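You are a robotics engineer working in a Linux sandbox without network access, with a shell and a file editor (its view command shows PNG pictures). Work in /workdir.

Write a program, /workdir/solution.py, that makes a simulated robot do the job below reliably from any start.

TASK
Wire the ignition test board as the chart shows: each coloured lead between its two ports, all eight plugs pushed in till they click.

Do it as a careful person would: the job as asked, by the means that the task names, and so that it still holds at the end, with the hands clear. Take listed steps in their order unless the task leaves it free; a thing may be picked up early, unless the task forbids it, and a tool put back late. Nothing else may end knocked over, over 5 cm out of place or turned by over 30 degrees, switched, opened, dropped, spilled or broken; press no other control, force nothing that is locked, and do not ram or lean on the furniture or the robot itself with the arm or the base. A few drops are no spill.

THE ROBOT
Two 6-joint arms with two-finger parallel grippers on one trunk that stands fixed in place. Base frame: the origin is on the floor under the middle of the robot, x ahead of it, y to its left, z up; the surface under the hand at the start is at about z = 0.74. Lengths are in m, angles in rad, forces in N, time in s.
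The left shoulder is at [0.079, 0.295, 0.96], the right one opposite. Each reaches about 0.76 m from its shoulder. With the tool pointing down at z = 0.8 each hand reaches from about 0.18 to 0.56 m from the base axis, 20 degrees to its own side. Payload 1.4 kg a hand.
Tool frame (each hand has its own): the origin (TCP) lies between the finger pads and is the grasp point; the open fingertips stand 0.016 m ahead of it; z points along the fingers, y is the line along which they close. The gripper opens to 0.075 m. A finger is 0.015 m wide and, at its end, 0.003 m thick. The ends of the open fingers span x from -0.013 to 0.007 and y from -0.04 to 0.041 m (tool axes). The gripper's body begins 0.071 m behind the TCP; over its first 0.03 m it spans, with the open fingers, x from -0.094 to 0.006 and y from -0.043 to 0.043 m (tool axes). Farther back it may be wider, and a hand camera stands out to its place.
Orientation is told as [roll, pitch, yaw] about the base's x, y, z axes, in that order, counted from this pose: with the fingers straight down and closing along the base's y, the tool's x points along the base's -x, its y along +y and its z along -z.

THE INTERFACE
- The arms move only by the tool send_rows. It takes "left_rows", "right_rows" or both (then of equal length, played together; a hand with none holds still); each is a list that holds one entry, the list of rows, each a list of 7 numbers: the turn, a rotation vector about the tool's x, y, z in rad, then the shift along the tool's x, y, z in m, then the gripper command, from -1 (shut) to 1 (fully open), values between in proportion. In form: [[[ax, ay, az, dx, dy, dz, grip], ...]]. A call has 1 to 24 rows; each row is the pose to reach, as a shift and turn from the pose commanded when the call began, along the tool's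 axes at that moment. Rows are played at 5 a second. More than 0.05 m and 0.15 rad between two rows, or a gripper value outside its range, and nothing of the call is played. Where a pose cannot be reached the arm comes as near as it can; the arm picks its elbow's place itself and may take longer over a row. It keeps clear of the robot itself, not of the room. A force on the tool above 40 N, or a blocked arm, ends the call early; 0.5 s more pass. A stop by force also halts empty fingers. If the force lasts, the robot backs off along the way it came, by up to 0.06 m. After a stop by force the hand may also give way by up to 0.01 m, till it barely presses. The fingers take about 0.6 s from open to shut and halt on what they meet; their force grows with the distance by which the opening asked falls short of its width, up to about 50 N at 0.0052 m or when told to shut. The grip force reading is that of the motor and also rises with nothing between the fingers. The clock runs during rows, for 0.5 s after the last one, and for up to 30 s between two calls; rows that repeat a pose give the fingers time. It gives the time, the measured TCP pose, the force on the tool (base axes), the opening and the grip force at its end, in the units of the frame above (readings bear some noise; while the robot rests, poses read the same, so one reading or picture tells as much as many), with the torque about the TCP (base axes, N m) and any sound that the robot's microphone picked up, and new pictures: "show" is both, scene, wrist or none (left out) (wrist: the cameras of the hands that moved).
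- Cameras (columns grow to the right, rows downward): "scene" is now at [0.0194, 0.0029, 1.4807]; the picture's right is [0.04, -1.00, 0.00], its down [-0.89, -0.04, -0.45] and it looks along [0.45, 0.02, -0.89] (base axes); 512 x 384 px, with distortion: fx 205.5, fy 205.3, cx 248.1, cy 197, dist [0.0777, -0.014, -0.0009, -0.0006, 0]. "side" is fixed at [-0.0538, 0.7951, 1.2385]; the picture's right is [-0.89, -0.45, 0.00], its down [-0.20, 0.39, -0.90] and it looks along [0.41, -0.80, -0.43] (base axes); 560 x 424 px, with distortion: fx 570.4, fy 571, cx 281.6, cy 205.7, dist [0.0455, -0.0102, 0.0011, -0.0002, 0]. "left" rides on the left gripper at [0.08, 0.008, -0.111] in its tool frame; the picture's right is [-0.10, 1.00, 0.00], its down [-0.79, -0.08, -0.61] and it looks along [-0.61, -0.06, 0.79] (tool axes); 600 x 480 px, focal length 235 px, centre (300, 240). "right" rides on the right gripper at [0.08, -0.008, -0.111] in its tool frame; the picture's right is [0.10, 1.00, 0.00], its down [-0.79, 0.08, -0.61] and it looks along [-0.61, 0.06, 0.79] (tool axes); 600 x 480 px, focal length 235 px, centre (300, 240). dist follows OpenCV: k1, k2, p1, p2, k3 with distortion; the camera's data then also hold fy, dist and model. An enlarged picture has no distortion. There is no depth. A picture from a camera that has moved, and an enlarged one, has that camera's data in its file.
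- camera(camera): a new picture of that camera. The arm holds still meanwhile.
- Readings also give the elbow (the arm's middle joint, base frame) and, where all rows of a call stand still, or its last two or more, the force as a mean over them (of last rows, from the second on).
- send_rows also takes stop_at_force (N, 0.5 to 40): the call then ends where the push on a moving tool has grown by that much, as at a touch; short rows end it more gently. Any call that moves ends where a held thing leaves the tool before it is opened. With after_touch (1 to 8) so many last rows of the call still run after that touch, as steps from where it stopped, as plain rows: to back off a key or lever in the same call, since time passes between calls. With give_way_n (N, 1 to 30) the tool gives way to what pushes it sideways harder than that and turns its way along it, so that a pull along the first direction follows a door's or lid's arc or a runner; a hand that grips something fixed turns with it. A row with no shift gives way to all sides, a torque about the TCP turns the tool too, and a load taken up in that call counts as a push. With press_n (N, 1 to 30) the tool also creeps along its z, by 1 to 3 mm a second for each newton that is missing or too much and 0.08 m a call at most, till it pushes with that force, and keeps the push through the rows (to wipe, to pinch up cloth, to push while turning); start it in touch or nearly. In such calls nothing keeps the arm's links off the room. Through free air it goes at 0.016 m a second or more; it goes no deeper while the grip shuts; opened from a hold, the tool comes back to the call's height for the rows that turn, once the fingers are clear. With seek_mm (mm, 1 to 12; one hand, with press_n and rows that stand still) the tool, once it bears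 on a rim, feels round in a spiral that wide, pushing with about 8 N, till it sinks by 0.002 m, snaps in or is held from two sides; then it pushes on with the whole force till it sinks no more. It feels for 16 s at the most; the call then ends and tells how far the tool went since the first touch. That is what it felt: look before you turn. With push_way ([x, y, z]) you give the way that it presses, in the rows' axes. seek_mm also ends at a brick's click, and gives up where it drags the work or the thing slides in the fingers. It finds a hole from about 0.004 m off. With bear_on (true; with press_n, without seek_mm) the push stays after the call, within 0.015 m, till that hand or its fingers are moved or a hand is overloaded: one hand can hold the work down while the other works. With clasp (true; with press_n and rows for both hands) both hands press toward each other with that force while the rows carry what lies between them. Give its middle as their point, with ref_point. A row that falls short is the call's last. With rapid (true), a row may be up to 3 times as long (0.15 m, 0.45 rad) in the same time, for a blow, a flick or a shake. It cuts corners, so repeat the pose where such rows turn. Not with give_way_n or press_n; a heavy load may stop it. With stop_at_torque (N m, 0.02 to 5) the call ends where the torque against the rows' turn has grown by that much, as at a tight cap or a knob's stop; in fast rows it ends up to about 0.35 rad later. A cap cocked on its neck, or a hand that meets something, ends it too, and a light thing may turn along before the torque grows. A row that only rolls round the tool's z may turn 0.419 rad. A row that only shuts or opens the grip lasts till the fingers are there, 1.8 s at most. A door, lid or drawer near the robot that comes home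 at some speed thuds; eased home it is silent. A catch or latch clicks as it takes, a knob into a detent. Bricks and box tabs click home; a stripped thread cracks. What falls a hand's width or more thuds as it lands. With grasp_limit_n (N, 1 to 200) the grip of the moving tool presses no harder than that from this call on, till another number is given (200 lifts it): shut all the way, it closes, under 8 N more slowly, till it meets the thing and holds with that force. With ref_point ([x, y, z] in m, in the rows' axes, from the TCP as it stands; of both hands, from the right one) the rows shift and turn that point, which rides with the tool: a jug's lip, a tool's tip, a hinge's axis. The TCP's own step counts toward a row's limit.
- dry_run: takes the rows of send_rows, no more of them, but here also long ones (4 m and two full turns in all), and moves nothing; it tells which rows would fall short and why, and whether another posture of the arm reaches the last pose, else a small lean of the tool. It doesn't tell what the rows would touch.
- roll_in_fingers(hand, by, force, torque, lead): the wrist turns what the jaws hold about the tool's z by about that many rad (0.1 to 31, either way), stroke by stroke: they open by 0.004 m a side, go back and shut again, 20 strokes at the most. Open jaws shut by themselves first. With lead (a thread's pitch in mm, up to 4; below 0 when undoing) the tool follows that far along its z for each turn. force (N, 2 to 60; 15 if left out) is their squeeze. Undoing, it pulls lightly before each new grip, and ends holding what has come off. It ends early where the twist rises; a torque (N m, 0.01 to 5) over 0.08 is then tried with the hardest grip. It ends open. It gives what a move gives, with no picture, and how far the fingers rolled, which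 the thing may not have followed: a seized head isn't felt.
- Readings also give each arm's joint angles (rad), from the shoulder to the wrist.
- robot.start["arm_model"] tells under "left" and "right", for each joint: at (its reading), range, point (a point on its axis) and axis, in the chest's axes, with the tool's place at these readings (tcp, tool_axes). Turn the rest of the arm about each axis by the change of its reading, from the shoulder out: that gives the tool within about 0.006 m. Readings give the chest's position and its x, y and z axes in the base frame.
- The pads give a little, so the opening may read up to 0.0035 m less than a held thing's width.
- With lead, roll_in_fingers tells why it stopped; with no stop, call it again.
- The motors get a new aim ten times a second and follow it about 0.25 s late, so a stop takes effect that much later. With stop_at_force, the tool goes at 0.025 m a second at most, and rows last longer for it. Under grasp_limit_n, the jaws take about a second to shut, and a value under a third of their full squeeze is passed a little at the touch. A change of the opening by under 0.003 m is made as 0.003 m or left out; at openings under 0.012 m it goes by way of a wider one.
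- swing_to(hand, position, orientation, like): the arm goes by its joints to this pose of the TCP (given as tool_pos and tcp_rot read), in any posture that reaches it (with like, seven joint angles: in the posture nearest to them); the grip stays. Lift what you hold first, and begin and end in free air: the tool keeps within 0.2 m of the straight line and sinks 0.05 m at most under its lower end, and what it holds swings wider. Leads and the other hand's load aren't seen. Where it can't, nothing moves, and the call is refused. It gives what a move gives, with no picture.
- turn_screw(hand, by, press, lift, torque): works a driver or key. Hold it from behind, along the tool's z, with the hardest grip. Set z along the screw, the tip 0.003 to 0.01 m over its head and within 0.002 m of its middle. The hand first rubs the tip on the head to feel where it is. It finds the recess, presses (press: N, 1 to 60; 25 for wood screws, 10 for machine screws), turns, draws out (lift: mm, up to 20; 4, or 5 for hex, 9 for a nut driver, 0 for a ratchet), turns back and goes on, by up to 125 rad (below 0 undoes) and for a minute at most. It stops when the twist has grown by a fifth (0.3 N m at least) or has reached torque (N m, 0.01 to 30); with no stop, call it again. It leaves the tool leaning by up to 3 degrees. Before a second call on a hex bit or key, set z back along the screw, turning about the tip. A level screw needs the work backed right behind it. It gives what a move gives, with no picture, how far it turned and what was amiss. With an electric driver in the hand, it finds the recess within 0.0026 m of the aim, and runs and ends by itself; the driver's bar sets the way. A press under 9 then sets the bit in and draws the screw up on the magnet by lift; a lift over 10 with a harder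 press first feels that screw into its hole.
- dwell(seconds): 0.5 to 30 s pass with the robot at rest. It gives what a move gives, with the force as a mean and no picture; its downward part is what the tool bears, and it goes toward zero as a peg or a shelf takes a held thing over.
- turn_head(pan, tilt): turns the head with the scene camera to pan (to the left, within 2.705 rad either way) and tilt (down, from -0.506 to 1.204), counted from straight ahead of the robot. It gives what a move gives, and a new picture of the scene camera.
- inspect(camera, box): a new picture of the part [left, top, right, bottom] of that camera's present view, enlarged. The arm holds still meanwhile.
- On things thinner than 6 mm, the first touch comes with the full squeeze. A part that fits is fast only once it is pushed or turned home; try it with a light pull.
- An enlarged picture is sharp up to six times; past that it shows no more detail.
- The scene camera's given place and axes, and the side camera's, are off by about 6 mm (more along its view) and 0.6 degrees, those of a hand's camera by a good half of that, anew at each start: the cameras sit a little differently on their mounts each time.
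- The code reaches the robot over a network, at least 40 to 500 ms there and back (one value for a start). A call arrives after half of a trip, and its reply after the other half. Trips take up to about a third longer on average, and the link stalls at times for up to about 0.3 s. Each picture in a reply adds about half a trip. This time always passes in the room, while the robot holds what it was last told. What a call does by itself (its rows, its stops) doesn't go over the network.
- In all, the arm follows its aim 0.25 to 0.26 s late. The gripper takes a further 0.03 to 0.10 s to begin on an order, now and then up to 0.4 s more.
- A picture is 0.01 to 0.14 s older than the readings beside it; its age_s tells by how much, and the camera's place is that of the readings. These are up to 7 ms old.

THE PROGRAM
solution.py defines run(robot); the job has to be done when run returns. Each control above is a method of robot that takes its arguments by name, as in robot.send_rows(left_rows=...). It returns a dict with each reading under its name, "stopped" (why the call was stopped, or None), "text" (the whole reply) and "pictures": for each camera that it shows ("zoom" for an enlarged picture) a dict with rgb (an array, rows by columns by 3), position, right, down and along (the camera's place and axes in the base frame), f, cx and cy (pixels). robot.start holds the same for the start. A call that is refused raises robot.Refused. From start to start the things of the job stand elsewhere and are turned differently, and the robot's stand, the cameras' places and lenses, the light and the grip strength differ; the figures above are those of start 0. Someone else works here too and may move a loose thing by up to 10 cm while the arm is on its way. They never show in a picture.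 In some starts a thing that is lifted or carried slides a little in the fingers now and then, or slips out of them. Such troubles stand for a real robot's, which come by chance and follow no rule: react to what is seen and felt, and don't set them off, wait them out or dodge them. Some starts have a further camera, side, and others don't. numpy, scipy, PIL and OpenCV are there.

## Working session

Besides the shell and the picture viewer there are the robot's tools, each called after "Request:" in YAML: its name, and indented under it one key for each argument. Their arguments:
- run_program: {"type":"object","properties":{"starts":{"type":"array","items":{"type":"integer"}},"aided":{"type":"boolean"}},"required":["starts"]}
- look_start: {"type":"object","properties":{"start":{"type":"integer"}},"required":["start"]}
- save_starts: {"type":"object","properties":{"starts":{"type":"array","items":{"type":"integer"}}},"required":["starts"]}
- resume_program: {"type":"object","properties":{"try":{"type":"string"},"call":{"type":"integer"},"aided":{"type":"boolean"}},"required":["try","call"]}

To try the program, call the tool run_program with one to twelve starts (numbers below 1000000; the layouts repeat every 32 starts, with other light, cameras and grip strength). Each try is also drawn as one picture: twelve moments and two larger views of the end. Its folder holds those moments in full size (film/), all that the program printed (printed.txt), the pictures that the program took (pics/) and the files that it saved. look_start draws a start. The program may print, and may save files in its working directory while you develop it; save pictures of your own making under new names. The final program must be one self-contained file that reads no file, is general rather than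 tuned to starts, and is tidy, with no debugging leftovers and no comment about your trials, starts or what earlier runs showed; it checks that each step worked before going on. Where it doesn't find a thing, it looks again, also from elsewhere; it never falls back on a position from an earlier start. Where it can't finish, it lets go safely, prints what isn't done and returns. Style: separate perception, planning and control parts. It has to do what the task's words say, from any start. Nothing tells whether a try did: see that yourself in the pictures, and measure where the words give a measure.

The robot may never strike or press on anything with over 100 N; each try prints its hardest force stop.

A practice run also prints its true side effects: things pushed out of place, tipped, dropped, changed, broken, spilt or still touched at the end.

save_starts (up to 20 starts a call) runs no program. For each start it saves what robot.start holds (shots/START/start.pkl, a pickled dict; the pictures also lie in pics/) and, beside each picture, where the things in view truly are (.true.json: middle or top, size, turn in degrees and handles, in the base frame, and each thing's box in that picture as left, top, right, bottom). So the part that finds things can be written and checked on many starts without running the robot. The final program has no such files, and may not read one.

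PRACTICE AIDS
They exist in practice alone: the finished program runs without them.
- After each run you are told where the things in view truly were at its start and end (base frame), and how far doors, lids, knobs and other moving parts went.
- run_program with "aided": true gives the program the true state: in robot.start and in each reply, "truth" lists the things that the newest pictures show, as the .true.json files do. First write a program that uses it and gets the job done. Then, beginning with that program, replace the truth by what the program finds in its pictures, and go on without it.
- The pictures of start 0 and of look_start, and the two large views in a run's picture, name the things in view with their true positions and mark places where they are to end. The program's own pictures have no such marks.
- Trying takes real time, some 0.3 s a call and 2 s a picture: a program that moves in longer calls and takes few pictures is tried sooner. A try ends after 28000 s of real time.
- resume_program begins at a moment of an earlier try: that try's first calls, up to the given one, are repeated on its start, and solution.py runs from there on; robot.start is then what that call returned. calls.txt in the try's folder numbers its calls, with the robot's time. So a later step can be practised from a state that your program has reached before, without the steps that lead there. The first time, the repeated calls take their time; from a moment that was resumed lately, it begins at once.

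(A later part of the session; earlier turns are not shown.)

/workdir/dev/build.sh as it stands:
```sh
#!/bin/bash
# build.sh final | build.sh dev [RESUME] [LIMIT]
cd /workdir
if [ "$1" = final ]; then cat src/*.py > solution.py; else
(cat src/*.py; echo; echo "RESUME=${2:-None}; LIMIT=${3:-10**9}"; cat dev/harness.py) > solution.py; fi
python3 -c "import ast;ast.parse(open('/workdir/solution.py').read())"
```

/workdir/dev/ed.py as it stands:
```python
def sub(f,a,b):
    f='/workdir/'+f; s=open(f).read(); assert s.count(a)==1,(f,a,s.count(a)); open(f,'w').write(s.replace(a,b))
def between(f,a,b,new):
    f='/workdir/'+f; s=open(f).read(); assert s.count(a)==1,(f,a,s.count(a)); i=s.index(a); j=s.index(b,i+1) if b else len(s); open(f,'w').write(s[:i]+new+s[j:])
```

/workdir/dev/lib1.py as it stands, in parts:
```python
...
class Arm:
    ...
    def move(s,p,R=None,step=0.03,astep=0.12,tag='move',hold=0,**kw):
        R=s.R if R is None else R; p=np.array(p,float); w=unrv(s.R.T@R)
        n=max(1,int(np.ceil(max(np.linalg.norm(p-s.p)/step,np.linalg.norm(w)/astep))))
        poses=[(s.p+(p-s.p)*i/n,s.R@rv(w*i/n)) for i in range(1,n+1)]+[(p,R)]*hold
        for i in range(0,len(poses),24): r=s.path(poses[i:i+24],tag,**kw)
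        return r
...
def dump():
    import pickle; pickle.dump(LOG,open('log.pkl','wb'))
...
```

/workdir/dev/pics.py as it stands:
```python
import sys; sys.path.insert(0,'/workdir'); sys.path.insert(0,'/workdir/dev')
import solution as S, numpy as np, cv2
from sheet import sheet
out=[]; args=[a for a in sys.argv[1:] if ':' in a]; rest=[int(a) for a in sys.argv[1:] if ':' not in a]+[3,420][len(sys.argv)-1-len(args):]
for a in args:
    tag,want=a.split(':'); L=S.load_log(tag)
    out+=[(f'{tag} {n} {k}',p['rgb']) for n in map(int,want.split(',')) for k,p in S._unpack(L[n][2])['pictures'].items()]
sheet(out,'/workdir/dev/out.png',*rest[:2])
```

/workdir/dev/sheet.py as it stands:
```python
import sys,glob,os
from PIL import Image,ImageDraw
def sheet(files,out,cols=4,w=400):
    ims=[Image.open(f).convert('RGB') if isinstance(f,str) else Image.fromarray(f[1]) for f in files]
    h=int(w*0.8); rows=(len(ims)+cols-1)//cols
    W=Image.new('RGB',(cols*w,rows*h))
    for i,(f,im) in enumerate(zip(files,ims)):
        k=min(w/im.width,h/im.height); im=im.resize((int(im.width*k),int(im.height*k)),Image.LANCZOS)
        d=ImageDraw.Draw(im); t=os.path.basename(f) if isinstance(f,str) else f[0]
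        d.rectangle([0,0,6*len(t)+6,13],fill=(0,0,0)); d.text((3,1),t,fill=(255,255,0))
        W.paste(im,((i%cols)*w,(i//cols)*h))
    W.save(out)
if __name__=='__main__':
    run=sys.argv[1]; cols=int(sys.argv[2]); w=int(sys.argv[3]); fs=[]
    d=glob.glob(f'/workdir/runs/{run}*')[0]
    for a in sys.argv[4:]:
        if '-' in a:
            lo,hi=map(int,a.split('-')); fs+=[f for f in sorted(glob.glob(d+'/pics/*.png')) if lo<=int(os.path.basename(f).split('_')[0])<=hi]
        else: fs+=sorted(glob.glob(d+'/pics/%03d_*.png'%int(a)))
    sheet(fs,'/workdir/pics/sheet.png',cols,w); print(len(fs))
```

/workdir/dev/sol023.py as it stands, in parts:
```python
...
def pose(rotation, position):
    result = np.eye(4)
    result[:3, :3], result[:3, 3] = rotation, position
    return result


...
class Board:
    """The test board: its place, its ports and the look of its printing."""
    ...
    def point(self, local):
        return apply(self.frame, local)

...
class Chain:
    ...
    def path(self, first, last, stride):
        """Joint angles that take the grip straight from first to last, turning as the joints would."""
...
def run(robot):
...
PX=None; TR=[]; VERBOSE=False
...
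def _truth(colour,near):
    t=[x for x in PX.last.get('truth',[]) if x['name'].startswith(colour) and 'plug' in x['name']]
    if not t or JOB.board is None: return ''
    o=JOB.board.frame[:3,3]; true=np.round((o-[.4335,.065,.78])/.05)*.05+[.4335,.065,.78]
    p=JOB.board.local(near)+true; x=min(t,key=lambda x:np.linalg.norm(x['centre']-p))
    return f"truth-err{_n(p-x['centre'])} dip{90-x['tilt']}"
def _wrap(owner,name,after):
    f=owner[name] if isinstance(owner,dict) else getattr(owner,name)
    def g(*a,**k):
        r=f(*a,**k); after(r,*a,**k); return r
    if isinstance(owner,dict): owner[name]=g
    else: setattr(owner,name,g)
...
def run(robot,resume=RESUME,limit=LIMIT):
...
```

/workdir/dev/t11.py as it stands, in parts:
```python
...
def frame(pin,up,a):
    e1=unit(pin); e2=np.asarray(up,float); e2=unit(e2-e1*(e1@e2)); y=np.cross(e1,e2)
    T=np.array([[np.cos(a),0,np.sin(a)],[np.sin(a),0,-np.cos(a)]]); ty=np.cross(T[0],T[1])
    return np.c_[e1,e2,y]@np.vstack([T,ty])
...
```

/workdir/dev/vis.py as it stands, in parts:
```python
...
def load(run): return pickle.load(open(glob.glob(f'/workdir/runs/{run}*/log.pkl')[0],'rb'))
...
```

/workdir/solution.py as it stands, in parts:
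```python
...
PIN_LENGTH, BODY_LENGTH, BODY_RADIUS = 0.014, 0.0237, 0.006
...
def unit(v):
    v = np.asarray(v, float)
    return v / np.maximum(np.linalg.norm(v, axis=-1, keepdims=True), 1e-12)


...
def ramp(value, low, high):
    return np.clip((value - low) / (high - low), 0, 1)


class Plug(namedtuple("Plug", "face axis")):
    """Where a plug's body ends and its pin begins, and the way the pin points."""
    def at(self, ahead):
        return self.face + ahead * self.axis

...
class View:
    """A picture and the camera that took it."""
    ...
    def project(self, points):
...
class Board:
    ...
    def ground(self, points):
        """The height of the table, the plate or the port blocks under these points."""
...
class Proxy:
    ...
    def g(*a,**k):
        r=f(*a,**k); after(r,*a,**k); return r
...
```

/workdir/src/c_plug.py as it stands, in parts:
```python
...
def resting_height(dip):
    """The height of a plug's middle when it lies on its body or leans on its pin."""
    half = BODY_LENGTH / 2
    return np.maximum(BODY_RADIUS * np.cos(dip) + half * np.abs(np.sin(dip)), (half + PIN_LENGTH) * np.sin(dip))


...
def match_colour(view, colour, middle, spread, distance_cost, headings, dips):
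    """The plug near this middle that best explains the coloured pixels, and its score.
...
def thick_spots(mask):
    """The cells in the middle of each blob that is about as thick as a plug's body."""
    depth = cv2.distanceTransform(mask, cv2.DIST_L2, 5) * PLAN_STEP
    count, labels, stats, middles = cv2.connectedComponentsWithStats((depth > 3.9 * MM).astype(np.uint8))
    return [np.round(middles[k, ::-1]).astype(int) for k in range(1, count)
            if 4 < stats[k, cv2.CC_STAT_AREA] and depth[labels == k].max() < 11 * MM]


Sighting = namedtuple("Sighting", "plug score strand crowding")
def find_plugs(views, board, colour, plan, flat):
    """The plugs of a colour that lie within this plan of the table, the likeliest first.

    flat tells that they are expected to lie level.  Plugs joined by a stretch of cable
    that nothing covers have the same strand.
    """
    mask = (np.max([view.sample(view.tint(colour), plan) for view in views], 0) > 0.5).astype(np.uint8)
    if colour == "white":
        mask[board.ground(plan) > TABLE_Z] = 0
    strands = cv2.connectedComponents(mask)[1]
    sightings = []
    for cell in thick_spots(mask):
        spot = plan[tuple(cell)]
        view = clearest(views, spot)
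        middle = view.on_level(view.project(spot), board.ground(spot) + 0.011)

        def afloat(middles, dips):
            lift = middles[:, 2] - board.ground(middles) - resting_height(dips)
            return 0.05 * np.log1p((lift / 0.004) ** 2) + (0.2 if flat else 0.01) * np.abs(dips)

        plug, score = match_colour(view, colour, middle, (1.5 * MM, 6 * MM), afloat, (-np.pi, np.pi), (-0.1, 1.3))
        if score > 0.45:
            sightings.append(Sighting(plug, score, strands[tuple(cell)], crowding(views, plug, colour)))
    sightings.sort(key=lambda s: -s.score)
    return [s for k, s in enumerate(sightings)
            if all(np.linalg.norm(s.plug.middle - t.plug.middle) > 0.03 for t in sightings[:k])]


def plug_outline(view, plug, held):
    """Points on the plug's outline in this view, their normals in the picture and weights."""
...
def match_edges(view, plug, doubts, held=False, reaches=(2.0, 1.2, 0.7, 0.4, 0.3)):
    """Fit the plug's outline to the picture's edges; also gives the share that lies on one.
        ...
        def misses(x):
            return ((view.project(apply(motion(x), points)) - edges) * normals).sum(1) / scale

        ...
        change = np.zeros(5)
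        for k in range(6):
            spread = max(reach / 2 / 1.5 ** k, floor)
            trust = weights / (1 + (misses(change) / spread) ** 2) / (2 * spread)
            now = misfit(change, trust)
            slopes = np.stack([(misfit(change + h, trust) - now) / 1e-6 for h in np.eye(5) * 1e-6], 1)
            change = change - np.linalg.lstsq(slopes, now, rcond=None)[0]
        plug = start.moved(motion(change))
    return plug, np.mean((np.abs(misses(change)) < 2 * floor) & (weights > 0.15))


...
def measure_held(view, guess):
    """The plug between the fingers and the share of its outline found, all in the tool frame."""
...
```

```bash
cd /workdir && awk '$1>=483 && $1<=506' runs/023_start7/trace.txt | cut -c1-150 | sed 's/truth-err/te/'; python3 dev/pics.py 023.7:509,511,520,521 2 600
```

```text
483  stands white True 0.72
483  stands white True 0.56
483 CHOOSE t=785 right yellow 4 -27.83 [-86.4 -30.2 -33.2] hd-10 dip4 te[-0.1 -0.1 0.4] dip3 lean33 roll6 c1.9 crowd [0.0]
486  loc  err[7.3 -10.8 -9.0][-4.3 2.1 2.5]
487  plug [-85.6 -30.0 -33.1] hd-10 dip2 sh0.84 te[0.7 0.1 0.8] dip3 miss [-8.4 3.4 -60.3]
487  replan lean33 roll-0 c1.8
489  plug [-88.9 -31.2 -34.6] hd-9 dip2 sh0.80 te[-2.7 -1.1 -0.8] dip3 miss [-2.3 10.1 -30.0]
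491  plug [-89.3 -31.9 -34.8] hd-9 dip3 sh0.82 te[-3.0 -1.8 -1.1] dip3 miss [0.1 0.9 -21.7]
491  replan lean33 roll0 c1.9
493  plug [-88.9 -33.2 -34.7] hd-10 dip2 sh0.81 te[-2.7 -3.2 -0.9] dip3 miss [0.0 0.3 -9.0]
495  plug [-90.5 -32.7 -34.7] hd-9 dip2 sh0.80 te[-4.3 -2.6 -0.9] dip3 miss [-1.3 1.9 -0.8]
496  grip 0.0 0.0102
498  held out9.8 deep2.9 y0.1 lean28.8 yaw0.1 sh0.86 w10.2 te[-0.7 -1.3 -1.6] dip2
501  loc tip[-2.3 9.5 36.0] tilt[1.0 0.9] err[1.6 -9.9 -17.1][-4.9 1.6 2.3]
502  held out9.8 deep1.6 y0.1 lean29.1 yaw-0.4 sh0.94 w10.2 te[2.4 1.4 -0.9] dip87
504  loc tip[0.3 6.4 4.9] tilt[0.4 -0.7]
506  loc tip[1.5 -0.5 1.6] tilt[0.3 -0.9]
```

View /workdir/dev/out.png

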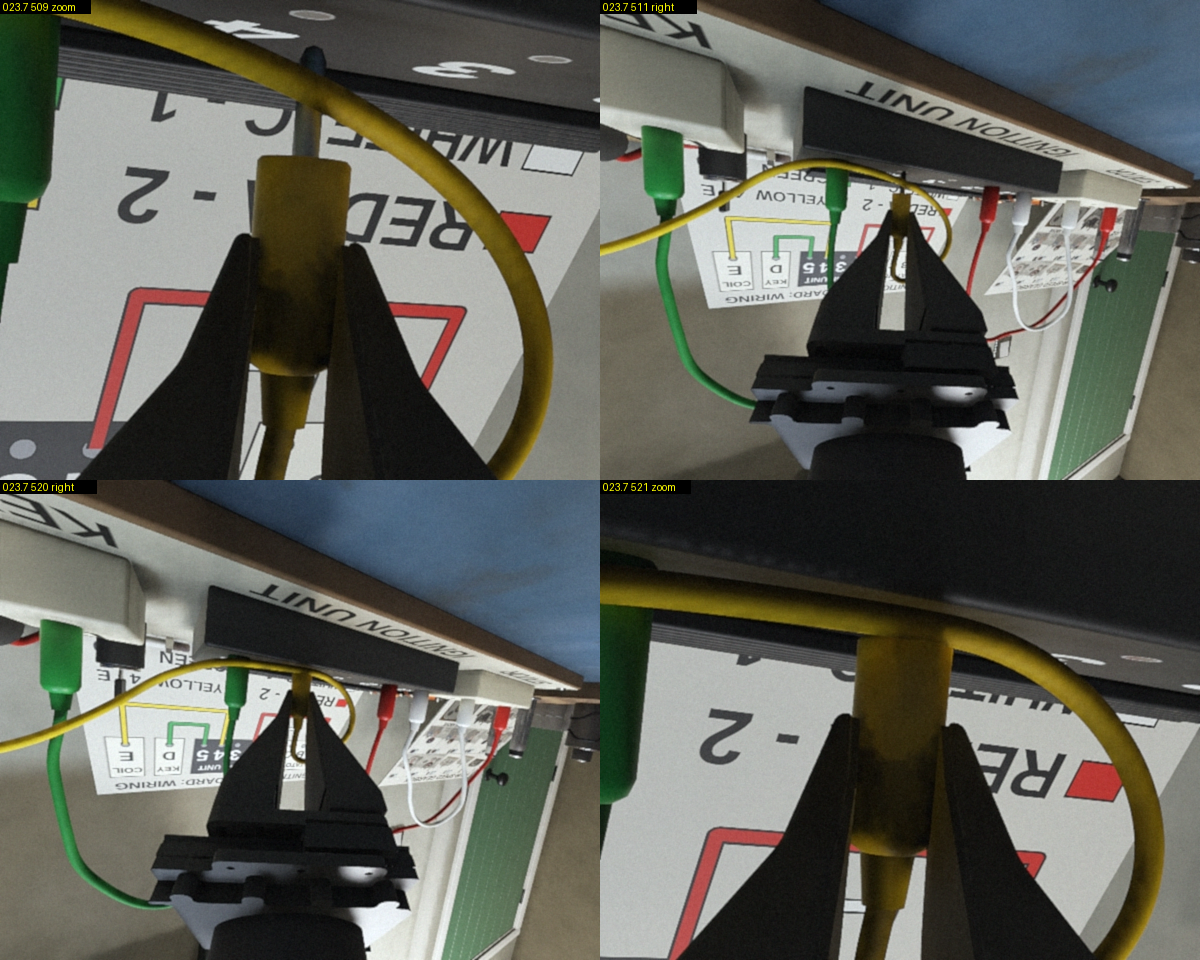

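```bash
cd /workdir && f(){ grep -vE "press|loc tip|stands white True|blocked|heard: snap" | sed 's/truth-err/te/; s/crowd.*//' | cut -c1-135 | grep -vE "plug .*sh0.(9|8).*miss"; }; awk '($1>=45 && $1<=135) || $1>=380' runs/023_start1/trace.txt | f | head -90
```

```text
 47  grip 0.021 0.0205
 51 CHOOSE t=62 left white None -17.8 [-112.1 -21.3 -33.7] hd-149 dip-2 te[4.4 -0.4 -4.5] dip32 lean5 roll0 c8.2 
 53  loc  err[-16.0 0.5 -0.6][0.5 -2.4 0.5]
 54  replan lean33 roll0 c0.0
 58  replan lean33 roll0 c0.0
 64  plug [-115.6 -26.9 -29.9] hd-155 dip29 sh0.66 te[0.3 -0.1 -2.7] dip26 miss [3.9 -4.9 -9.9]
 69  grip 0.0 0.0101
 71  held out12.7 deep10.1 y0.0 lean34.3 yaw-0.2 sh0.79 w10.1 te[2.0 0.7 2.0] dip25
 71 REST [-101.3 -29.5 -11.0] [-0.48 -0.83 0.27]
 73  loc  err[-17.0 -0.0 -0.1][0.7 -2.2 0.3]
 75  grip 0.025 0.0252
 79 CHOOSE t=101 left white 1 -20.46 [-102.4 -44.9 -33.0] hd-144 dip5 te[1.4 -0.4 -0.5] dip18 lean25 roll20 c1.9 
 81  loc  err[-17.5 2.4 -0.1][0.9 -1.6 0.6]
 82  replan lean33 roll-0 c0.0
 84  replan lean33 roll0 c0.0
 89  grip 0.0 0.0099
 91  held out9.9 deep5.3 y-0.3 lean26.9 yaw0.4 sh0.93 w9.9 te[-0.7 2.5 2.6] dip17
 94  held out9.8 deep3.9 y-0.3 lean26.5 yaw0.5 sh0.93 w9.9 te[1.5 -0.6 -0.7] dip90
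 99  held out9.7 deep3.7 y-0.3 lean25.1 yaw0.7 sh0.85 w9.9 te[1.5 -0.2 -0.2] dip88
108  grip 0.021 0.0211
112 CHOOSE t=144 right green D 2.83 [-80.0 -99.6 -33.6] hd-90 dip0 te[0.5 -1.4 0.4] dip0 lean25 roll6 c1.3 
114  loc  err[-12.8 5.4 6.1][-1.3 -1.5 0.3]
115  replan lean29 roll12 c0.8
117  replan lean29 roll12 c0.8
126  grip 0.0 0.0104
127 TXT ['stopped in row 3 (right hand): the held thing left the tool; the commanded pose is now the measured one']
127 SETBACK the right arm was stopped on its way
128  grip 0.025 0.025
132 CHOOSE t=174 left red A 3.72 [-198.8 221.1 -34.0] hd90 dip0 te[0.7 1.0 0.0] dip0 lean33 roll0 c0.0 
134  loc  err[-16.9 0.1 2.5][0.9 -4.1 0.4]
135  replan lean33 roll-0 c0.0
381  grip 0.021 0.0211
385 CHOOSE t=511 left green 5 -29.61 [-56.9 -60.2 -23.8] hd-112 dip37 te[-1.2 -0.6 3.7] dip25 lean33 roll6 c0.1 
385 SETBACK there is no smooth way for the arm
388 CHOOSE t=515 left green 5 -27.12 [-56.3 -60.0 -24.7] hd-113 dip35 te[-0.7 -0.4 3.0] dip25 lean33 roll6 c0.1 
388 SETBACK there is no smooth way for the arm
391 CHOOSE t=519 right green 5 -24.72 [-55.5 -60.1 -25.9] hd-115 dip33 te[-0.0 -0.5 1.9] dip25 lean33 roll6 c0.1 
393  loc  err[-18.0 0.5 1.6][-1.4 -0.4 -1.3]
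394  replan lean33 roll0 c0.0
396 plug None 0.0
396 plug None 0.0
396 SETBACK lost sight of the green plug
399 CHOOSE t=534 left green 5 -24.6 [-57.1 -60.3 -23.6] hd-112 dip37 te[-1.3 -0.6 3.8] dip25 lean33 roll6 c0.1 
399 SETBACK there is no smooth way for the arm
402 CHOOSE t=537 right green 5 -22.22 [-55.9 -60.1 -25.2] hd-114 dip33 te[-0.5 -0.6 2.6] dip25 lean33 roll6 c0.1 
404  loc  err[-18.0 0.4 1.3][-1.3 -0.4 -1.3]
405  replan lean33 roll0 c0.0
407  plug [-54.2 -65.6 -26.5] hd-125 dip59 sh0.58 te[1.6 -4.0 -0.5] dip25 miss [11.2 18.0 -22.8]
409  plug [-54.2 -65.3 -27.2] hd-121 dip60 sh0.46 te[1.8 -3.8 -1.2] dip25 miss [6.0 0.3 -21.1]
411  plug [-54.4 -65.3 -28.6] hd-121 dip60 sh0.56 te[1.6 -3.8 -2.7] dip25 miss [4.7 -0.8 -22.3]
411  replan lean33 roll0 c0.0
413  plug [-54.2 -64.7 -27.0] hd-122 dip60 sh0.45 te[1.8 -3.1 -1.1] dip25 miss [0.0 -0.8 -6.7]
415  plug [-53.6 -64.4 -27.5] hd-128 dip59 sh0.48 te[2.1 -2.7 -1.6] dip25 miss [0.8 0.9 -0.3]
416  grip 0.0 0.0
416 SETBACK the right hand does not hold a plug
417  grip 0.025 0.025
421 CHOOSE t=566 left green 5 -21.85 [-58.7 -59.3 -24.1] hd-103 dip38 te[-2.2 0.2 5.3] dip18 lean33 roll20 c0.3 
423  loc  err[-16.9 -1.1 3.3][-0.3 -2.4 0.7]
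424  plug [-62.4 -66.2 -17.4] hd-84 dip70 sh0.53 te[-4.7 -4.2 10.1] dip18 miss [15.2 -3.8 -37.4]
424  replan lean33 roll65 c0.9
426 plug None 0.31
426  plug [-60.5 -63.5 -28.6] hd-9 dip34 sh0.60 te[1.8 -0.3 1.1] dip18 miss [12.8 3.8 -22.0]
428 plug None 0.18
428  plug [-55.0 -66.9 -33.8] hd42 dip19 sh0.57 te[6.6 0.9 -2.7] dip18 miss [29.6 53.5 -18.1]
430 plug None 0.07
430 plug None 0.08
430 SETBACK lost sight of the green plug
433 CHOOSE t=591 right green 5 -19.8 [-58.8 -59.3 -24.1] hd-103 dip37 te[-2.4 0.1 5.4] dip18 lean33 roll0 c0.0 
435  loc  err[-18.4 -0.2 1.3][-1.3 -0.4 -1.3]
436  plug [-55.3 -65.2 -20.3] hd-126 dip51 sh0.75 te[0.0 -4.2 8.1] dip18 miss [169.7 150.6 -162.1]
436  replan lean33 roll0 c0.0
438  plug [-57.5 -68.4 -25.5] hd-117 dip51 sh0.48 te[-1.6 -7.7 2.9] dip18 miss [3.5 3.5 -24.1]
438  replan lean33 roll0 c0.0
440  plug [-56.7 -68.9 -26.5] hd-123 dip50 sh0.47 te[-1.2 -8.0 2.0] dip18 miss [1.2 1.1 -9.8]
442  plug [-56.2 -69.0 -26.9] hd-124 dip49 sh0.44 te[-0.8 -8.2 1.6] dip18 miss [1.8 1.3 -0.6]
443  grip 0.0 0.0
443 SETBACK the right hand does not hold a plug
444  grip 0.025 0.025
448 CHOOSE t=616 left green 5 -19.33 [-59.4 -59.0 -23.0] hd-101 dip39 te[-2.8 0.5 6.2] dip18 lean33 roll30 c0.4 
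450  loc  err[-18.4 -1.4 5.1][-0.5 -2.2 0.7]
451  plug [-64.5 -65.4 -17.3] hd-71 dip66 sh0.56 te[-6.3 -3.6 10.3] dip18 miss [16.9 1.5 -41.1]
451  replan lean33 roll65 c0.9
453 plug None 0.25
453  plug [-64.8 -63.9 -28.0] hd-128 dip10 sh0.44 te[-10.8 -4.5 4.0] dip18 miss [6.9 -24.9 -6.7]
455  plug [-56.6 -64.7 -23.7] hd-134 dip11 sh0.55 te[1.0 -1.9 8.1] dip18 miss [-12.9 -18.9 -10.6]
457  plug [-63.9 -68.2 -26.4] hd-141 dip11 sh0.62 te[-1.9 -0.8 2.5] dip11 miss [-12.0 -22.0 -15.1]
457  replan lean5 roll6 c8.3
459 plug None 0.29
459  plug [-60.3 -66.5 -27.4] hd-129 dip7 sh0.49 te[-3.5 -0.0 4.9] dip13 miss [-10.6 -22.0 1.5]
461 plug None 0.11
```

```bash
cd /workdir && python3 dev/pics.py 023.1:131,132,394,396,406,408 3 520; grep -E "CHOOSE|SETB" runs/023_start0/trace.txt | sed 's/truth-err/te/; s/crowd.*//' | cut -c1-140 | head -24
```

```text
 10 CHOOSE t=8 left white C 1.47 [-148.7 144.5 -33.6] hd90 dip-0 te[-0.1 0.3 0.4] dip0 lean33 roll-0 c0.0 
 47 CHOOSE t=68 left white 1 -29.85 [-113.7 -23.6 -18.3] hd-134 dip59 te[-1.3 0.2 6.7] dip27 lean33 roll0 c0.0 
 96 CHOOSE t=136 left red A 3.74 [-187.9 159.1 -34.0] hd96 dip-0 te[0.1 0.9 0.1] dip0 lean33 roll0 c0.0 
131 CHOOSE t=187 left red 2 -29.8 [-125.9 -39.2 -25.4] hd-127 dip34 te[-1.3 -0.1 4.3] dip16 lean33 roll0 c0.0 
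142 SETBACK lost sight of the red plug
145 CHOOSE t=212 right red 2 -29.59 [-125.2 -39.0 -26.6] hd-128 dip30 te[-0.8 0.1 3.4] dip16 lean33 roll-0 c0.0 
155 SETBACK the right hand does not hold a plug
160 CHOOSE t=236 left red 2 -27.3 [-129.0 -37.5 -24.4] hd-131 dip37 te[-0.6 -0.0 5.1] dip11 lean33 roll-0 c0.0 
171 SETBACK lost sight of the red plug
174 CHOOSE t=257 right red 2 -27.09 [-128.8 -37.4 -24.5] hd-131 dip37 te[-0.4 0.1 5.0] dip11 lean33 roll0 c0.0 
189 SETBACK lost sight of the red plug
189 SETBACK there is no smooth way for the arm
189 SETBACK there is no smooth way for the arm
189 SETBACK there is no smooth way for the arm
191 CHOOSE t=279 left red 2 -24.8 [-129.3 -37.4 -23.1] hd-129 dip41 te[-0.6 0.1 6.1] dip11 lean33 roll0 c0.0 
202 SETBACK lost sight of the red plug
206 CHOOSE t=311 right red 2 -24.59 [-129.1 -37.4 -23.9] hd-129 dip39 te[-0.5 0.1 5.4] dip11 lean33 roll-0 c0.0 
213 SETBACK there is no smooth way for the arm
217 CHOOSE t=340 left red 2 -22.3 [-129.2 -37.4 -23.3] hd-128 dip40 te[-0.5 0.1 6.0] dip11 lean33 roll-0 c0.0 
219 SETBACK the red plug was not under the hand
223 CHOOSE t=347 right red 2 -22.09 [-128.8 -37.4 -24.3] hd-130 dip38 te[-0.3 0.1 5.1] dip11 lean33 roll-0 c0.0 
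224 SETBACK the right arm was stopped on its way
227 CHOOSE t=357 left red 2 -19.8 [-129.0 -37.4 -23.7] hd-130 dip38 te[-0.5 0.1 5.7] dip11 lean33 roll-0 c0.0 
231 SETBACK the left arm was stopped on its way
```

```bash
cd /workdir && cat > dev/mkset.py <<'E'
import sys,pickle,copy; sys.path.insert(0,'/workdir/dev')
import importlib, numpy as np
mod,tag=sys.argv[1:3]
S=importlib.import_module(mod); S.print=lambda *a,**k:None
D={'hand':[],'head':[],'reg':[],'fing':[]}
def pv(v): return dict(rgb=v.rgb.astype(np.uint8),position=v.pose[:3,3],right=v.pose[:3,0],down=v.pose[:3,1],along=v.pose[:3,2],f=v.focal[0],fy=v.focal[1],cx=v.centre[0],cy=v.centre[1],dist=v.distortion)
def tru(colour):
    o=S.JOB.board.frame[:3,3]; true=np.round((o-[.4335,.065,.78])/.05)*.05+[.4335,.065,.78]
    return [dict(x,at=S.JOB.board.point(np.array(x['centre'])-true)) for x in S.PX.last.get('truth',[]) if x['name'].startswith(colour) and 'plug' in x['name']]
n=lambda:len(S.PX.log)-1
S._wrap(S._G,'measure_plug',lambda r,v,c,g,sp,sl:D['hand'].append(dict(n=n(),view=pv(v),colour=c,guess=tuple(g),spread=sp,slack=sl,old=r and tuple(r),truth=tru(c))))
S._wrap(S._G,'find_plugs',lambda r,vs,b,c,plan,flat:D['head'].append(dict(n=n(),views=[pv(v) for v in vs],colour=c,plan=(plan[0,0],plan[-1,0],plan[0,-1],plan.shape),flat=flat,seated=set(b.seated),truth=tru(c))) if (not flat or len(vs)==1 or n()<14) else None)
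S._wrap(S._G,'register',lambda r,v,b,rough:D['reg'].append(dict(n=n(),view=pv(v),rough=rough,old=r,held=S.ST.get('tr') and S.ST['tr'].held is not None and S.ST['tr'].side is not None and (tuple(S.ST['tr'].plug),S.ST['tr'].move.port))))
S._wrap(S._G,'measure_fingers',lambda r,v,o:D['fing'].append(dict(n=n(),view=pv(v),opening=o,old=r)))
bi=S.Board.__init__
def b2(self,views,rough): bi(self,views,rough); D['board']=([pv(v) for v in views],rough)
S.Board.__init__=b2
S.run(None,resume=(tag,10**6))
pickle.dump(D,open(f'/workdir/dev/set_{tag}.pkl','wb'))
print(tag,{k:len(v) for k,v in D.items()},S.TR[-1][:80]); print(D['hand'][0]['truth'][0])
E
export OMP_NUM_THREADS=1; (python3 dev/mkset.py sol023 023.0; python3 dev/mkset.py sol023 023.1) & (python3 dev/mkset.py sol023 023.4; python3 dev/mkset.py sol023 023.7) ; wait
```

```text
023.4 {'hand': 92, 'head': 32, 'reg': 81, 'fing': 3, 'board': 2} 515  stands white True 0.56
{'name': 'green bullet plug', 'centre': [0.452, 0.111, 0.746], 'size': [0.012, 0.012, 0.04], 'yaw': 0.0, 'tilt': 90, 'foot_top_z': [0.74, 0.752], 'at': array([0.45885737, 0.10933098, 0.746     ])}
023.0 {'hand': 57, 'head': 39, 'reg': 42, 'fing': 2, 'board': 2} 276 SETBACK there is no smooth way for the arm
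{'name': 'white bullet plug', 'centre': [0.285, 0.215, 0.746], 'size': [0.012, 0.012, 0.04], 'yaw': 178.0, 'tilt': 90, 'foot_top_z': [0.738, 0.753], 'at': array([0.28724364, 0.21965919, 0.746     ])}
023.7 {'hand': 94, 'head': 24, 'reg': 124, 'fing': 2, 'board': 2} 586  stands white True 0.58
{'name': 'green bullet plug', 'centre': [0.411, 0.169, 0.746], 'size': [0.012, 0.012, 0.04], 'yaw': 0.0, 'tilt': 90, 'foot_top_z': [0.74, 0.752], 'at': array([0.40815049, 0.16999388, 0.746     ])}
023.1 {'hand': 106, 'head': 37, 'reg': 68, 'fing': 5, 'board': 2} 494 TXT ['left hand out of reach, approached as far as the arm can: row 1 (row 1
{'name': 'white bullet plug', 'centre': [0.374, 0.157, 0.746], 'size': [0.012, 0.012, 0.04], 'yaw': -178.0, 'tilt': 90, 'foot_top_z': [0.74, 0.752], 'at': array([0.35914189, 0.16087265, 0.746     ])}
```

```bash
cd /workdir && cp -r src dev/src_v2 && python3 - <<'E'
import sys; sys.path.insert(0,'dev')
from ed import *
between('src/c_plug.py','def measure_plug(','def measure_held(','''def best_outline(view, rough, doubts, enough, reaches=(2.0, 1.2, 0.7, 0.4, 0.3)):
    """The best fit of a plug's outline, and its share on edges.

    A plug that points toward the camera looks much like one that points away, so several
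    slants along the line of sight are tried, till one fits well enough.
    """
    ray = unit(rough.middle - view.eye)
    square, fits = unit(rough.axis - ray * (rough.axis @ ray)), []
    for slant in (np.arcsin(rough.axis @ ray), 0.15, -0.15, 0.45, -0.45, 0.75, -0.75):
        axis = square * np.cos(slant) + ray * np.sin(slant)
        plug, share = match_edges(view, Plug(rough.middle + axis * BODY_LENGTH / 2, axis), doubts, False, reaches)
        fits.append((share - 0.04 * np.log1p(doubts(plug) ** 2).sum(), plug, share))
        if fits[-1][0] > enough:
            break
    return max(fits, key=lambda fit: fit[0])[1:]


def measure_plug(view, colour, guess, spread, slack):
    """The plug near a guess in a hand camera's enlarged picture, or None.

    spread is the guess's uncertainty across and along the line of sight, slack in angle.
    """
    ray = unit(guess.middle - view.eye)
    heading, dip = np.arctan2(guess.axis[1], guess.axis[0]), np.arcsin(-guess.axis[2])
    swing = min(slack / max(np.cos(dip), 0.1), np.pi)

    def astray(middles, _):
        return 0.03 * np.log1p(((middles - guess.middle) @ ray / spread[1]) ** 2)

    def doubts(plug):
        return np.r_[(plug.middle - guess.middle) @ ray / spread[1], (plug.axis - guess.axis) / max(slack, 0.25),
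                     (plug.middle - guess.middle) / 0.05]

    found, score = match_colour(view, colour, guess.middle, spread, astray,
                                (heading - swing, heading + swing), (dip - slack, dip + slack))
    plug, share = best_outline(view, found if score > 0.35 else guess, doubts, 0.8)
    return plug if share > 0.6 else None


''')
E
cat > dev/ev_hand.py <<'E'
import sys,pickle,time; sys.path.insert(0,'/workdir')
import solution as S, numpy as np
from multiprocessing import Pool
def dip(p): return np.degrees(np.arcsin(-p.axis[2]))
def one(tag):
    D=pickle.load(open(f'/workdir/dev/set_{tag}.pkl','rb')); out=[]
    for d in D['hand']:
        v=S.View(d['view']); g=S.Plug(*d['guess']); t0=time.time()
        if not d['truth']: continue
        t=min(d['truth'],key=lambda x:np.linalg.norm(x['at']-g.middle)); S.ST.pop('share',0)
        r=MP(v,d['colour'],g,d['spread'],d['slack']); o=d['old'] and S.Plug(*d['old'])
        out.append((tag,d['n'],d['colour'],90-t['tilt'],dip(g),o and dip(o),r and dip(r),S.ST.get('share',0),time.time()-t0))
    return out
MP=S.measure_plug.__closure__[1].cell_contents
if __name__=='__main__':
    R=sum(Pool(2).map(one,sys.argv[1:]),[])
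    bad=lambda x,t:x is None or abs(x-t)>6
    print(len(R),'old bad',sum(bad(r[5],r[3]) for r in R),'new wrong',sum(r[6] is not None and bad(r[6],r[3]) for r in R),'new None',sum(r[6] is None for r in R),'time',np.mean([r[-1] for r in R]))
    f=lambda x:'-' if x is None else '%.0f'%x
    print(' | '.join(f'{r[0][-1]}:{r[1]} {r[2][0]} t{r[3]} g{f(r[4])} o{f(r[5])} n{f(r[6])} s{r[7]:.2f}' for r in R if bad(r[6],r[3])))
E
dev/build.sh dev; export OMP_NUM_THREADS=1; python3 dev/ev_hand.py 023.0 023.1 023.4 023.7
```

```text
349 old bad 90 new wrong 24 new None 62 time 0.10591964598713086
0:134 r t16 g70 o69 n- s0.60 | 0:136 r t16 g69 o67 n- s0.46 | 0:138 r t16 g67 o68 n- s0.51 | 0:140 r t16 g68 o- n- s0.50 | 0:140 r t16 g68 o11 n- s0.53 | 0:142 r t16 g11 o- n- s0.16 | 0:142 r t16 g11 o- n- s0.17 | 0:163 r t11 g38 o31 n31 s0.85 | 0:165 r t11 g31 o30 n33 s0.72 | 0:171 r t11 g24 o- n- s0.16 | 0:171 r t11 g24 o- n- s0.23 | 0:177 r t11 g69 o63 n63 s0.66 | 0:179 r t11 g63 o62 n64 s0.68 | 0:181 r t11 g62 o63 n62 s0.70 | 0:183 r t11 g63 o70 n70 s0.70 | 0:185 r t11 g70 o73 n73 s0.81 | 0:187 r t11 g73 o73 n73 s0.75 | 0:189 r t11 g73 o- n- s0.00 | 0:189 r t11 g73 o- n- s0.00 | 0:194 r t11 g31 o27 n24 s0.67 | 0:196 r t11 g27 o29 n- s0.59 | 0:200 r t11 g23 o- n- s0.57 | 0:200 r t11 g23 o9 n- s0.58 | 0:202 r t11 g9 o- n- s0.20 | 0:202 r t11 g9 o- n- s0.17 | 0:210 r t11 g46 o36 n41 s0.84 | 0:263 r t3 g78 o76 n- s0.50 | 0:269 r t3 g86 o82 n- s0.52 | 0:276 r t3 g74 o76 n- s0.55 | 1:54 w t32 g59 o40 n40 s0.85 | 1:173 r t12 g12 o11 n6 s0.89 | 1:309 g t0 g0 o-3 n-7 s0.82 | 1:394 g t25 g60 o52 n55 s0.85 | 1:396 g t25 g52 o- n- s0.00 | 1:396 g t25 g52 o- n- s0.00 | 1:405 g t25 g65 o56 n54 s0.93 | 1:424 g t18 g66 o70 n- s0.56 | 1:426 g t18 g70 o- n- s0.30 | 1:426 g t18 g70 o34 n- s0.49 | 1:428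 g t18 g34 o- n- s0.24 | 1:428 g t18 g34 o19 n- s0.59 | 1:430 g t18 g19 o- n- s0.09 | 1:430 g t18 g19 o- n- s0.10 | 1:436 g t18 g64 o51 n10 s0.97 | 1:438 g t18 g51 o51 n- s0.59 | 1:440 g t18 g51 o50 n- s0.52 | 1:442 g t18 g50 o49 n- s0.49 | 1:451 g t18 g64 o66 n- s0.56 | 1:453 g t18 g66 o- n- s0.28 | 1:453 g t18 g66 o10 n- s0.49 | 1:455 g t18 g10 o11 n- s0.57 | 1:459 g t13 g11 o- n- s0.56 | 1:459 g t13 g11 o7 n- s0.52 | 1:461 g t11 g7 o- n- s0.12 | 1:461 g t11 g7 o- n- s0.24 | 1:466 g t10 g59 o68 n- s0.58 | 1:469 g t10 g68 o- n- s0.06 | 1:469 g t10 g68 o- n- s0.07 | 1:476 g t9 g44 o- n- s0.36 | 1:482 g t90 g61 o- n- s0.32 | 1:485 g t90 g61 o- n- s0.33 | 1:485 g t90 g61 o- n- s0.16 | 1:492 g t90 g27 o- n- s0.26 | 4:50 g t20 g72 o82 n- s0.56 | 4:52 g t20 g82 o- n- s0.48 | 4:52 g t20 g82 o42 n- s0.64 | 4:55 g t21 g42 o- n- s0.37 | 4:55 g t21 g42 o- n- s0.28 | 4:62 g t17 g69 o65 n- s0.55 | 4:64 g t17 g65 o- n- s0.52 | 4:64 g t17 g65 o12 n- s0.55 | 4:66 g t17 g12 o10 n10 s0.87 | 4:100 g t24 g24 o23 n16 s0.89 | 4:102 g t24 g23 o23 n15 s0.85 | 4:104 g t24 g23 o23 n14 s0.85 | 4:176 w t36 g17 o27 n29 s0.90 | 4:396 y t0 g-1 o-7 n-12 s0.87 | 7:51 g t22 g72 o67 n- s0.46 | 7:53 g t22 g67 o- n- s0.49 | 7:53 g t22 g67 o17 n- s0.55 | 7:55 g t22 g17 o15 n15 s0.77 | 7:151 w t13 g8 o- n- s0.21 | 7:159 w t0 g6 o- n- s0.25 | 7:159 w t0 g6 o- n- s0.34 | 7:336 y t1 g-0 o1 n9 s0.94 | 7:361 y t0 g1 o3 n- s0.62
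```

```bash
cd /workdir && python3 - <<'E'
import sys; sys.path.insert(0,'dev')
from ed import *
sub('src/c_plug.py','''    return plug, np.mean((np.abs(misses(change)) < 2 * floor) & (weights > 0.15))
''','''    return plug, np.mean(ramp(weights, 0.05, 0.3) / (1 + (misses(change) / (1.5 * floor)) ** 2))
''')
E
dev/build.sh dev; cat > dev/t30.py <<'E'
import sys,pickle,time; sys.path.insert(0,'/workdir'); sys.path.insert(0,'/workdir/dev')
import solution as S, numpy as np, cv2
from solution import *
from sheet import sheet
def dip(p): return np.degrees(np.arcsin(-p.axis[2]))
out=[]
for a in sys.argv[1:]:
    tag,n=a.split(':'); D=pickle.load(open(f'/workdir/dev/set_{tag}.pkl','rb'))
    d=[d for d in D['hand'] if d['n']==int(n)][0]; v=View(d['view']); g=Plug(*d['guess']); t=min(d['truth'],key=lambda x:np.linalg.norm(x['at']-g.middle))
    ray=unit(g.middle-v.eye); hd=np.arctan2(g.axis[1],g.axis[0])
    r,sc=match_colour(v,d['colour'],g.middle,(.003,.012),lambda m,_:0,(hd-.6,hd+.6),(-.1,.8))
    sq=unit(r.axis-ray*(r.axis@ray)); s=f"{a} t{90-t['tilt']} col{dip(r):.0f} d{(r.middle-g.middle)@ray*1e3:.0f}:"; F=[]
    for sl in (-.75,-.45,-.15,.15,.45,.75):
        ax=sq*np.cos(sl)+ray*np.sin(sl)
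        p,sh=match_edges(v,Plug(r.middle+ax*BODY_LENGTH/2,ax),lambda p:np.r_[(p.middle-r.middle)/.02,(p.axis-ax)/.5])
        s+=f" {dip(p):.0f}({sh:.2f})"; F.append((sh,p))
    print(s); p=max(F,key=lambda f:f[0])[1]; im=v.rgb.astype(np.uint8).copy()
    for q in v.project(plug_outline(v,p,False)[0]): cv2.circle(im,(int(q[0]),int(q[1])),1,(255,0,255),-1)
    out.append((a,im))
sheet(out,'/workdir/dev/out.png',4,400)
E
python3 dev/t30.py 023.4:50 023.4:62 023.4:100 023.4:176 023.4:396 023.7:336 023.7:51 023.1:394 023.1:405 023.1:54 023.0:134 023.0:163
```

```text
023.4:50 t20 col5 d13: 8(0.67) 12(0.70) 11(0.70) 17(0.75) 68(0.43) 71(0.58)
023.4:62 t17 col0 d13: 7(0.72) 11(0.73) 19(0.80) 19(0.80) 63(0.53) 66(0.50)
023.4:100 t24 col-3 d-1: 15(0.74) 15(0.77) 15(0.76) 23(0.77) 23(0.77) 24(0.78)
023.4:176 t36 col8 d-10: 25(0.79) 27(0.81) 31(0.83) 48(0.78) 74(0.67) 74(0.65)
023.4:396 t0 col-0 d8: -8(0.82) -9(0.81) -8(0.82) -2(0.84) 22(0.63) 33(0.57)
023.7:336 t1 col26 d2: 1(0.88) 1(0.88) 1(0.88) 10(0.85) 10(0.85) 45(0.55)
023.7:51 t22 col1 d11: 9(0.71) 16(0.79) 22(0.79) 22(0.80) 47(0.66) 51(0.68)
023.1:394 t25 col0 d4: -0(0.74) 11(0.83) 24(0.85) 25(0.86) 48(0.79) 52(0.79)
023.1:405 t25 col7 d7: -1(0.76) 12(0.83) 13(0.83) 26(0.87) 47(0.81) 51(0.79)
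023.1:54 t32 col59 d4: 25(0.77) 25(0.76) 29(0.82) 29(0.82) 30(0.82) 38(0.81)
023.0:134 t16 col-2 d14: 5(0.74) 11(0.77) 15(0.77) 34(0.74) 56(0.65) 63(0.64)
023.0:163 t11 col44 d-1: -4(0.80) -3(0.80) -3(0.80) 11(0.82) 12(0.83) 31(0.73)
```

View /workdir/dev/out.png

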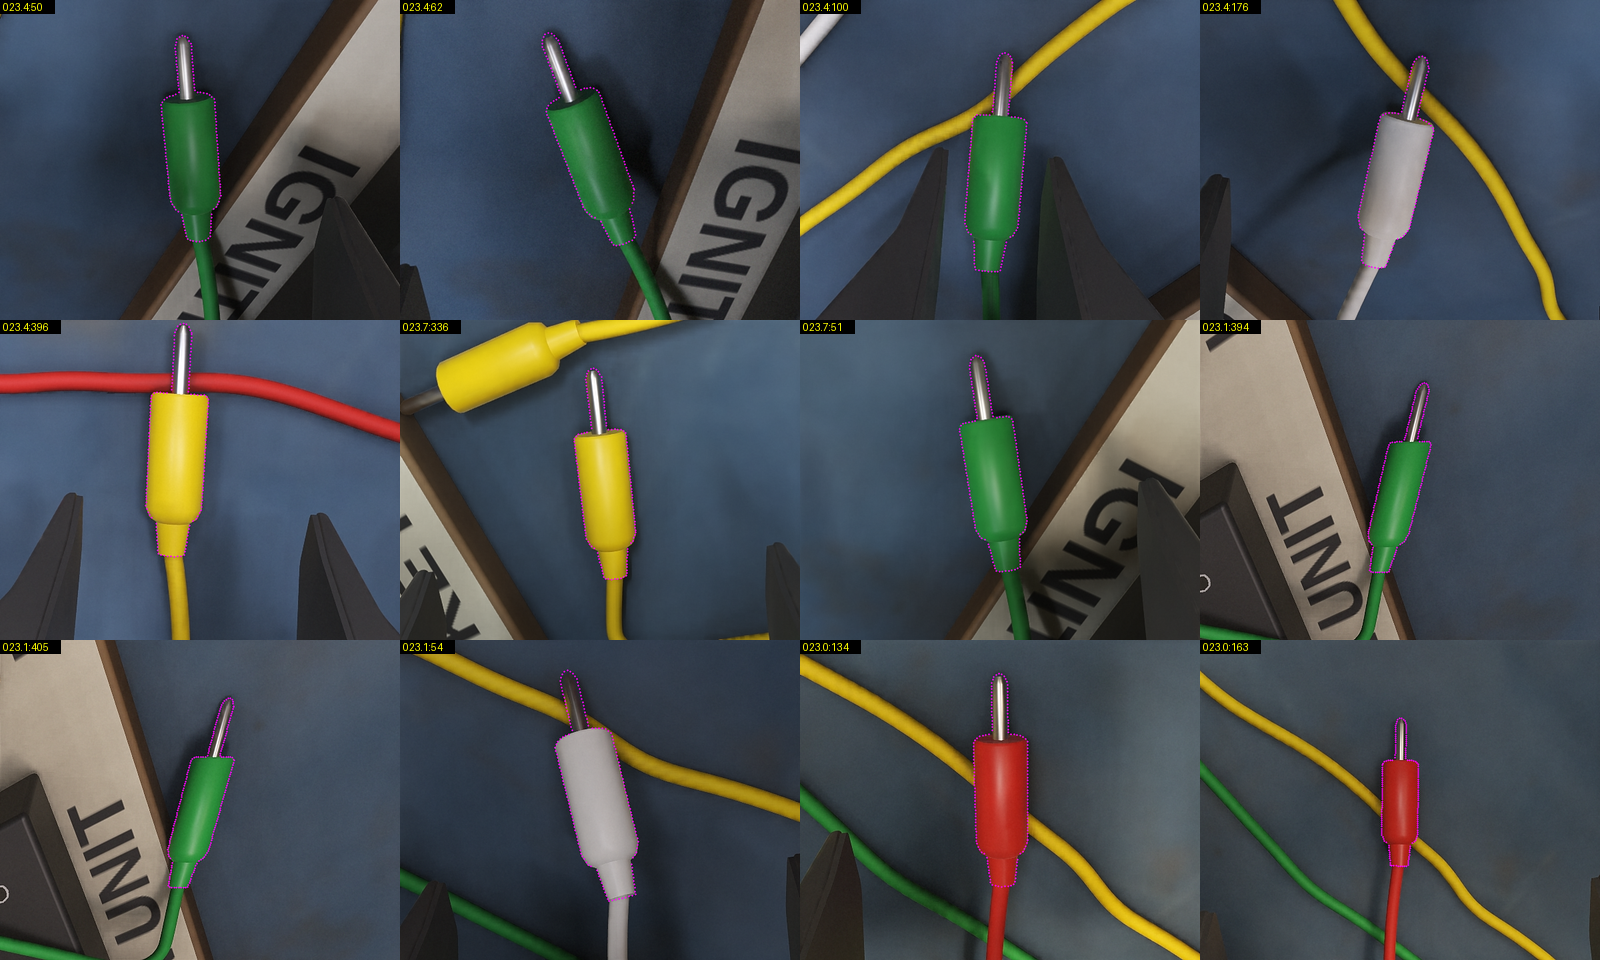

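```bash
cd /workdir && python3 - <<'E'
import sys; sys.path.insert(0,'dev')
from ed import *
between('src/c_plug.py','def best_outline(','def measure_held(','''def best_outline(view, rough, doubts, reaches=(2.0, 1.2, 0.7, 0.4, 0.3)):
    """The best fit of a plug's outline, and its share on edges.

    A plug that points toward the camera looks much like one that points away, so several
    slants along the line of sight are tried.
    """
    ray = unit(rough.middle - view.eye)
    square, fits = unit(rough.axis - ray * (rough.axis @ ray)), []
    for slant in (-0.75, -0.4, -0.13, 0.13, 0.4, 0.75, 1.05):
        axis = square * np.cos(slant) + ray * np.sin(slant)
        fits.append(match_edges(view, Plug(rough.middle + axis * BODY_LENGTH / 2, axis), doubts, False, reaches))
    return max(fits, key=lambda fit: fit[1] - 0.03 * np.log1p(doubts(fit[0]) ** 2).sum())


def measure_plug(view, colour, guess, spread, slack):
    """The plug near a guess in a hand camera's enlarged picture, or None.

    spread is the guess's uncertainty across and along the line of sight, slack in angle.
    """
    ray = unit(guess.middle - view.eye)
    heading, dip = np.arctan2(guess.axis[1], guess.axis[0]), np.arcsin(-guess.axis[2])
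    swing = min(slack / max(np.cos(dip), 0.1), np.pi)

    def astray(middles, _):
        return 0.03 * np.log1p(((middles - guess.middle) @ ray / spread[1]) ** 2)

    def doubts(plug):
        return np.r_[(plug.middle - guess.middle) @ ray / spread[1], (plug.axis - guess.axis) / slack,
                     (plug.middle - guess.middle) / 0.05]

    found, score = match_colour(view, colour, guess.middle, spread, astray,
                                (heading - swing, heading + swing), (dip - slack, dip + slack))
    plug, share = best_outline(view, found if score > 0.35 else guess, doubts)
    return plug if share > 0.52 else None


''')
sub('src/c_plug.py','''        if score > 0.45:
            sightings.append(Sighting(plug, score,''','''        if score > 0.45:
            plug = best_outline(view, plug, doubts, (3.0, 2.0, 1.2, 0.7))[0]
            sightings.append(Sighting(plug, score,''')
sub('src/c_plug.py','''    sightings = []
    for cell in thick_spots(mask):''','''
    def lift(middles, dips):
        return middles[..., 2] - board.ground(middles) - resting_height(dips)

    def afloat(middles, dips):
        return 0.05 * np.log1p((lift(middles, dips) / 0.004) ** 2) + (0.2 if flat else 0.05) * np.abs(dips)

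    def doubts(plug):
        dip = np.arcsin(-plug.axis[2])
        return np.array([lift(plug.middle, dip) / 0.004, dip / 0.12 if flat else (dip - 0.3) / 0.4])

    sightings = []
    for cell in thick_spots(mask):''')
between('src/c_plug.py','''
        def afloat(middles, dips):
            lift =''','''        plug, score = match_colour(view, colour, middle, (1.5''','')
E
dev/build.sh dev
cat > dev/ev_head.py <<'E'
import sys,pickle,time; sys.path.insert(0,'/workdir')
import solution as S, numpy as np
from multiprocessing import Pool
def dip(p): return np.degrees(np.arcsin(-p.axis[2]))
def one(tag):
    D=pickle.load(open(f'/workdir/dev/set_{tag}.pkl','rb')); out=[]
    b=S.Board([S.View(v) for v in D['board'][0]],D['board'][1])
    for d in D['head']:
        vs=[S.View(v) for v in d['views']]; o,a,c,sh=d['plan']; plan=o+np.linspace(0,1,sh[0])[:,None,None]*(a-o)+np.linspace(0,1,sh[1])[None,:,None]*(c-o)
        t0=time.time(); R=S.find_plugs(vs,b,d['colour'],plan,d['flat']); t0=time.time()-t0
        for t in d['truth']:
            if t['tilt']<5 or np.linalg.norm(t['at'][:2]-plan.mean((0,1))[:2])>(.1 if len(vs)==1 else .4): continue
            r=min(R,key=lambda s:np.linalg.norm(s.plug.middle-t['at']),default=None)
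            e=r and r.plug.at(-.006)-t['at']
            out.append((tag,d['n'],d['colour'],len(vs),90-t['tilt'],r and dip(r.plug),r and np.linalg.norm(e)*1e3,t0))
    return out
if __name__=='__main__':
    R=sum(Pool(2).map(one,sys.argv[1:]),[])
    for k in (2,1):
        r=[x for x in R if x[3]==k]; bad=[x for x in r if x[5] is None or abs(x[5]-x[4])>8]
        print('head' if k==2 else 'hand',len(r),'bad',len(bad),'med err',np.median([abs(x[5]-x[4]) for x in r if x[5] is not None]),np.mean([x[-1] for x in r]))
        f=lambda x:'-' if x is None else '%.0f'%x
        print(' | '.join(f'{x[0][-1]}:{x[1]} {x[2][0]} t{x[4]} n{f(x[5])} e{f(x[6])}' for x in bad))
E
export OMP_NUM_THREADS=1; python3 dev/ev_head.py 023.0 023.1 023.4 023.7
```

```text
head 76 bad 34 med err 6.7709476136477225 0.5036262022821527
0:10 g t0 n9 e1 | 0:131 r t16 n0 e3 | 0:145 r t16 n0 e3 | 0:160 r t11 n-0 e4 | 0:174 r t11 n-1 e4 | 0:191 r t11 n-1 e3 | 0:206 r t11 n-1 e4 | 0:217 r t11 n0 e4 | 0:227 r t11 n-1 e4 | 0:234 r t12 n-2 e3 | 0:240 r t12 n-0 e3 | 0:247 r t3 n-7 e2 | 0:253 r t3 n-6 e2 | 0:260 r t3 n-6 e1 | 0:266 r t3 n-7 e1 | 0:273 r t3 n-5 e1 | 1:79 w t18 n7 e2 | 1:166 r t12 n0 e4 | 1:242 y t0 n-10 e1 | 1:268 y t0 n23 e1 | 1:385 g t25 n1 e5 | 1:388 g t25 n1 e5 | 1:391 g t25 n1 e5 | 1:399 g t25 n1 e5 | 1:402 g t25 n1 e5 | 1:433 g t18 n5 e2 | 1:479 g t9 n20 e72 | 4:47 g t20 n0 e4 | 4:59 g t17 n4 e3 | 4:173 w t36 n9 e6 | 4:249 y t3 n28 e2 | 7:146 w t19 n9 e2 | 7:162 w t13 n3 e3 | 7:242 r t2 n-9 e1
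hand 69 bad 13 med err 1.643447327329251 0.36220626209093176
0:176 r t11 n3 e4 | 0:193 r t11 n21 e1 | 0:219 r t11 n- e- | 0:229 r t11 n23 e1 | 1:393 g t25 n12 e3 | 1:404 g t25 n14 e2 | 1:423 g t18 n8 e4 | 1:465 g t10 n18 e1 | 1:481 g t9 n18 e65 | 4:49 g t20 n12 e2 | 4:61 g t17 n7 e4 | 7:50 g t22 n14 e3 | 7:486 y t3 n19 e1
```

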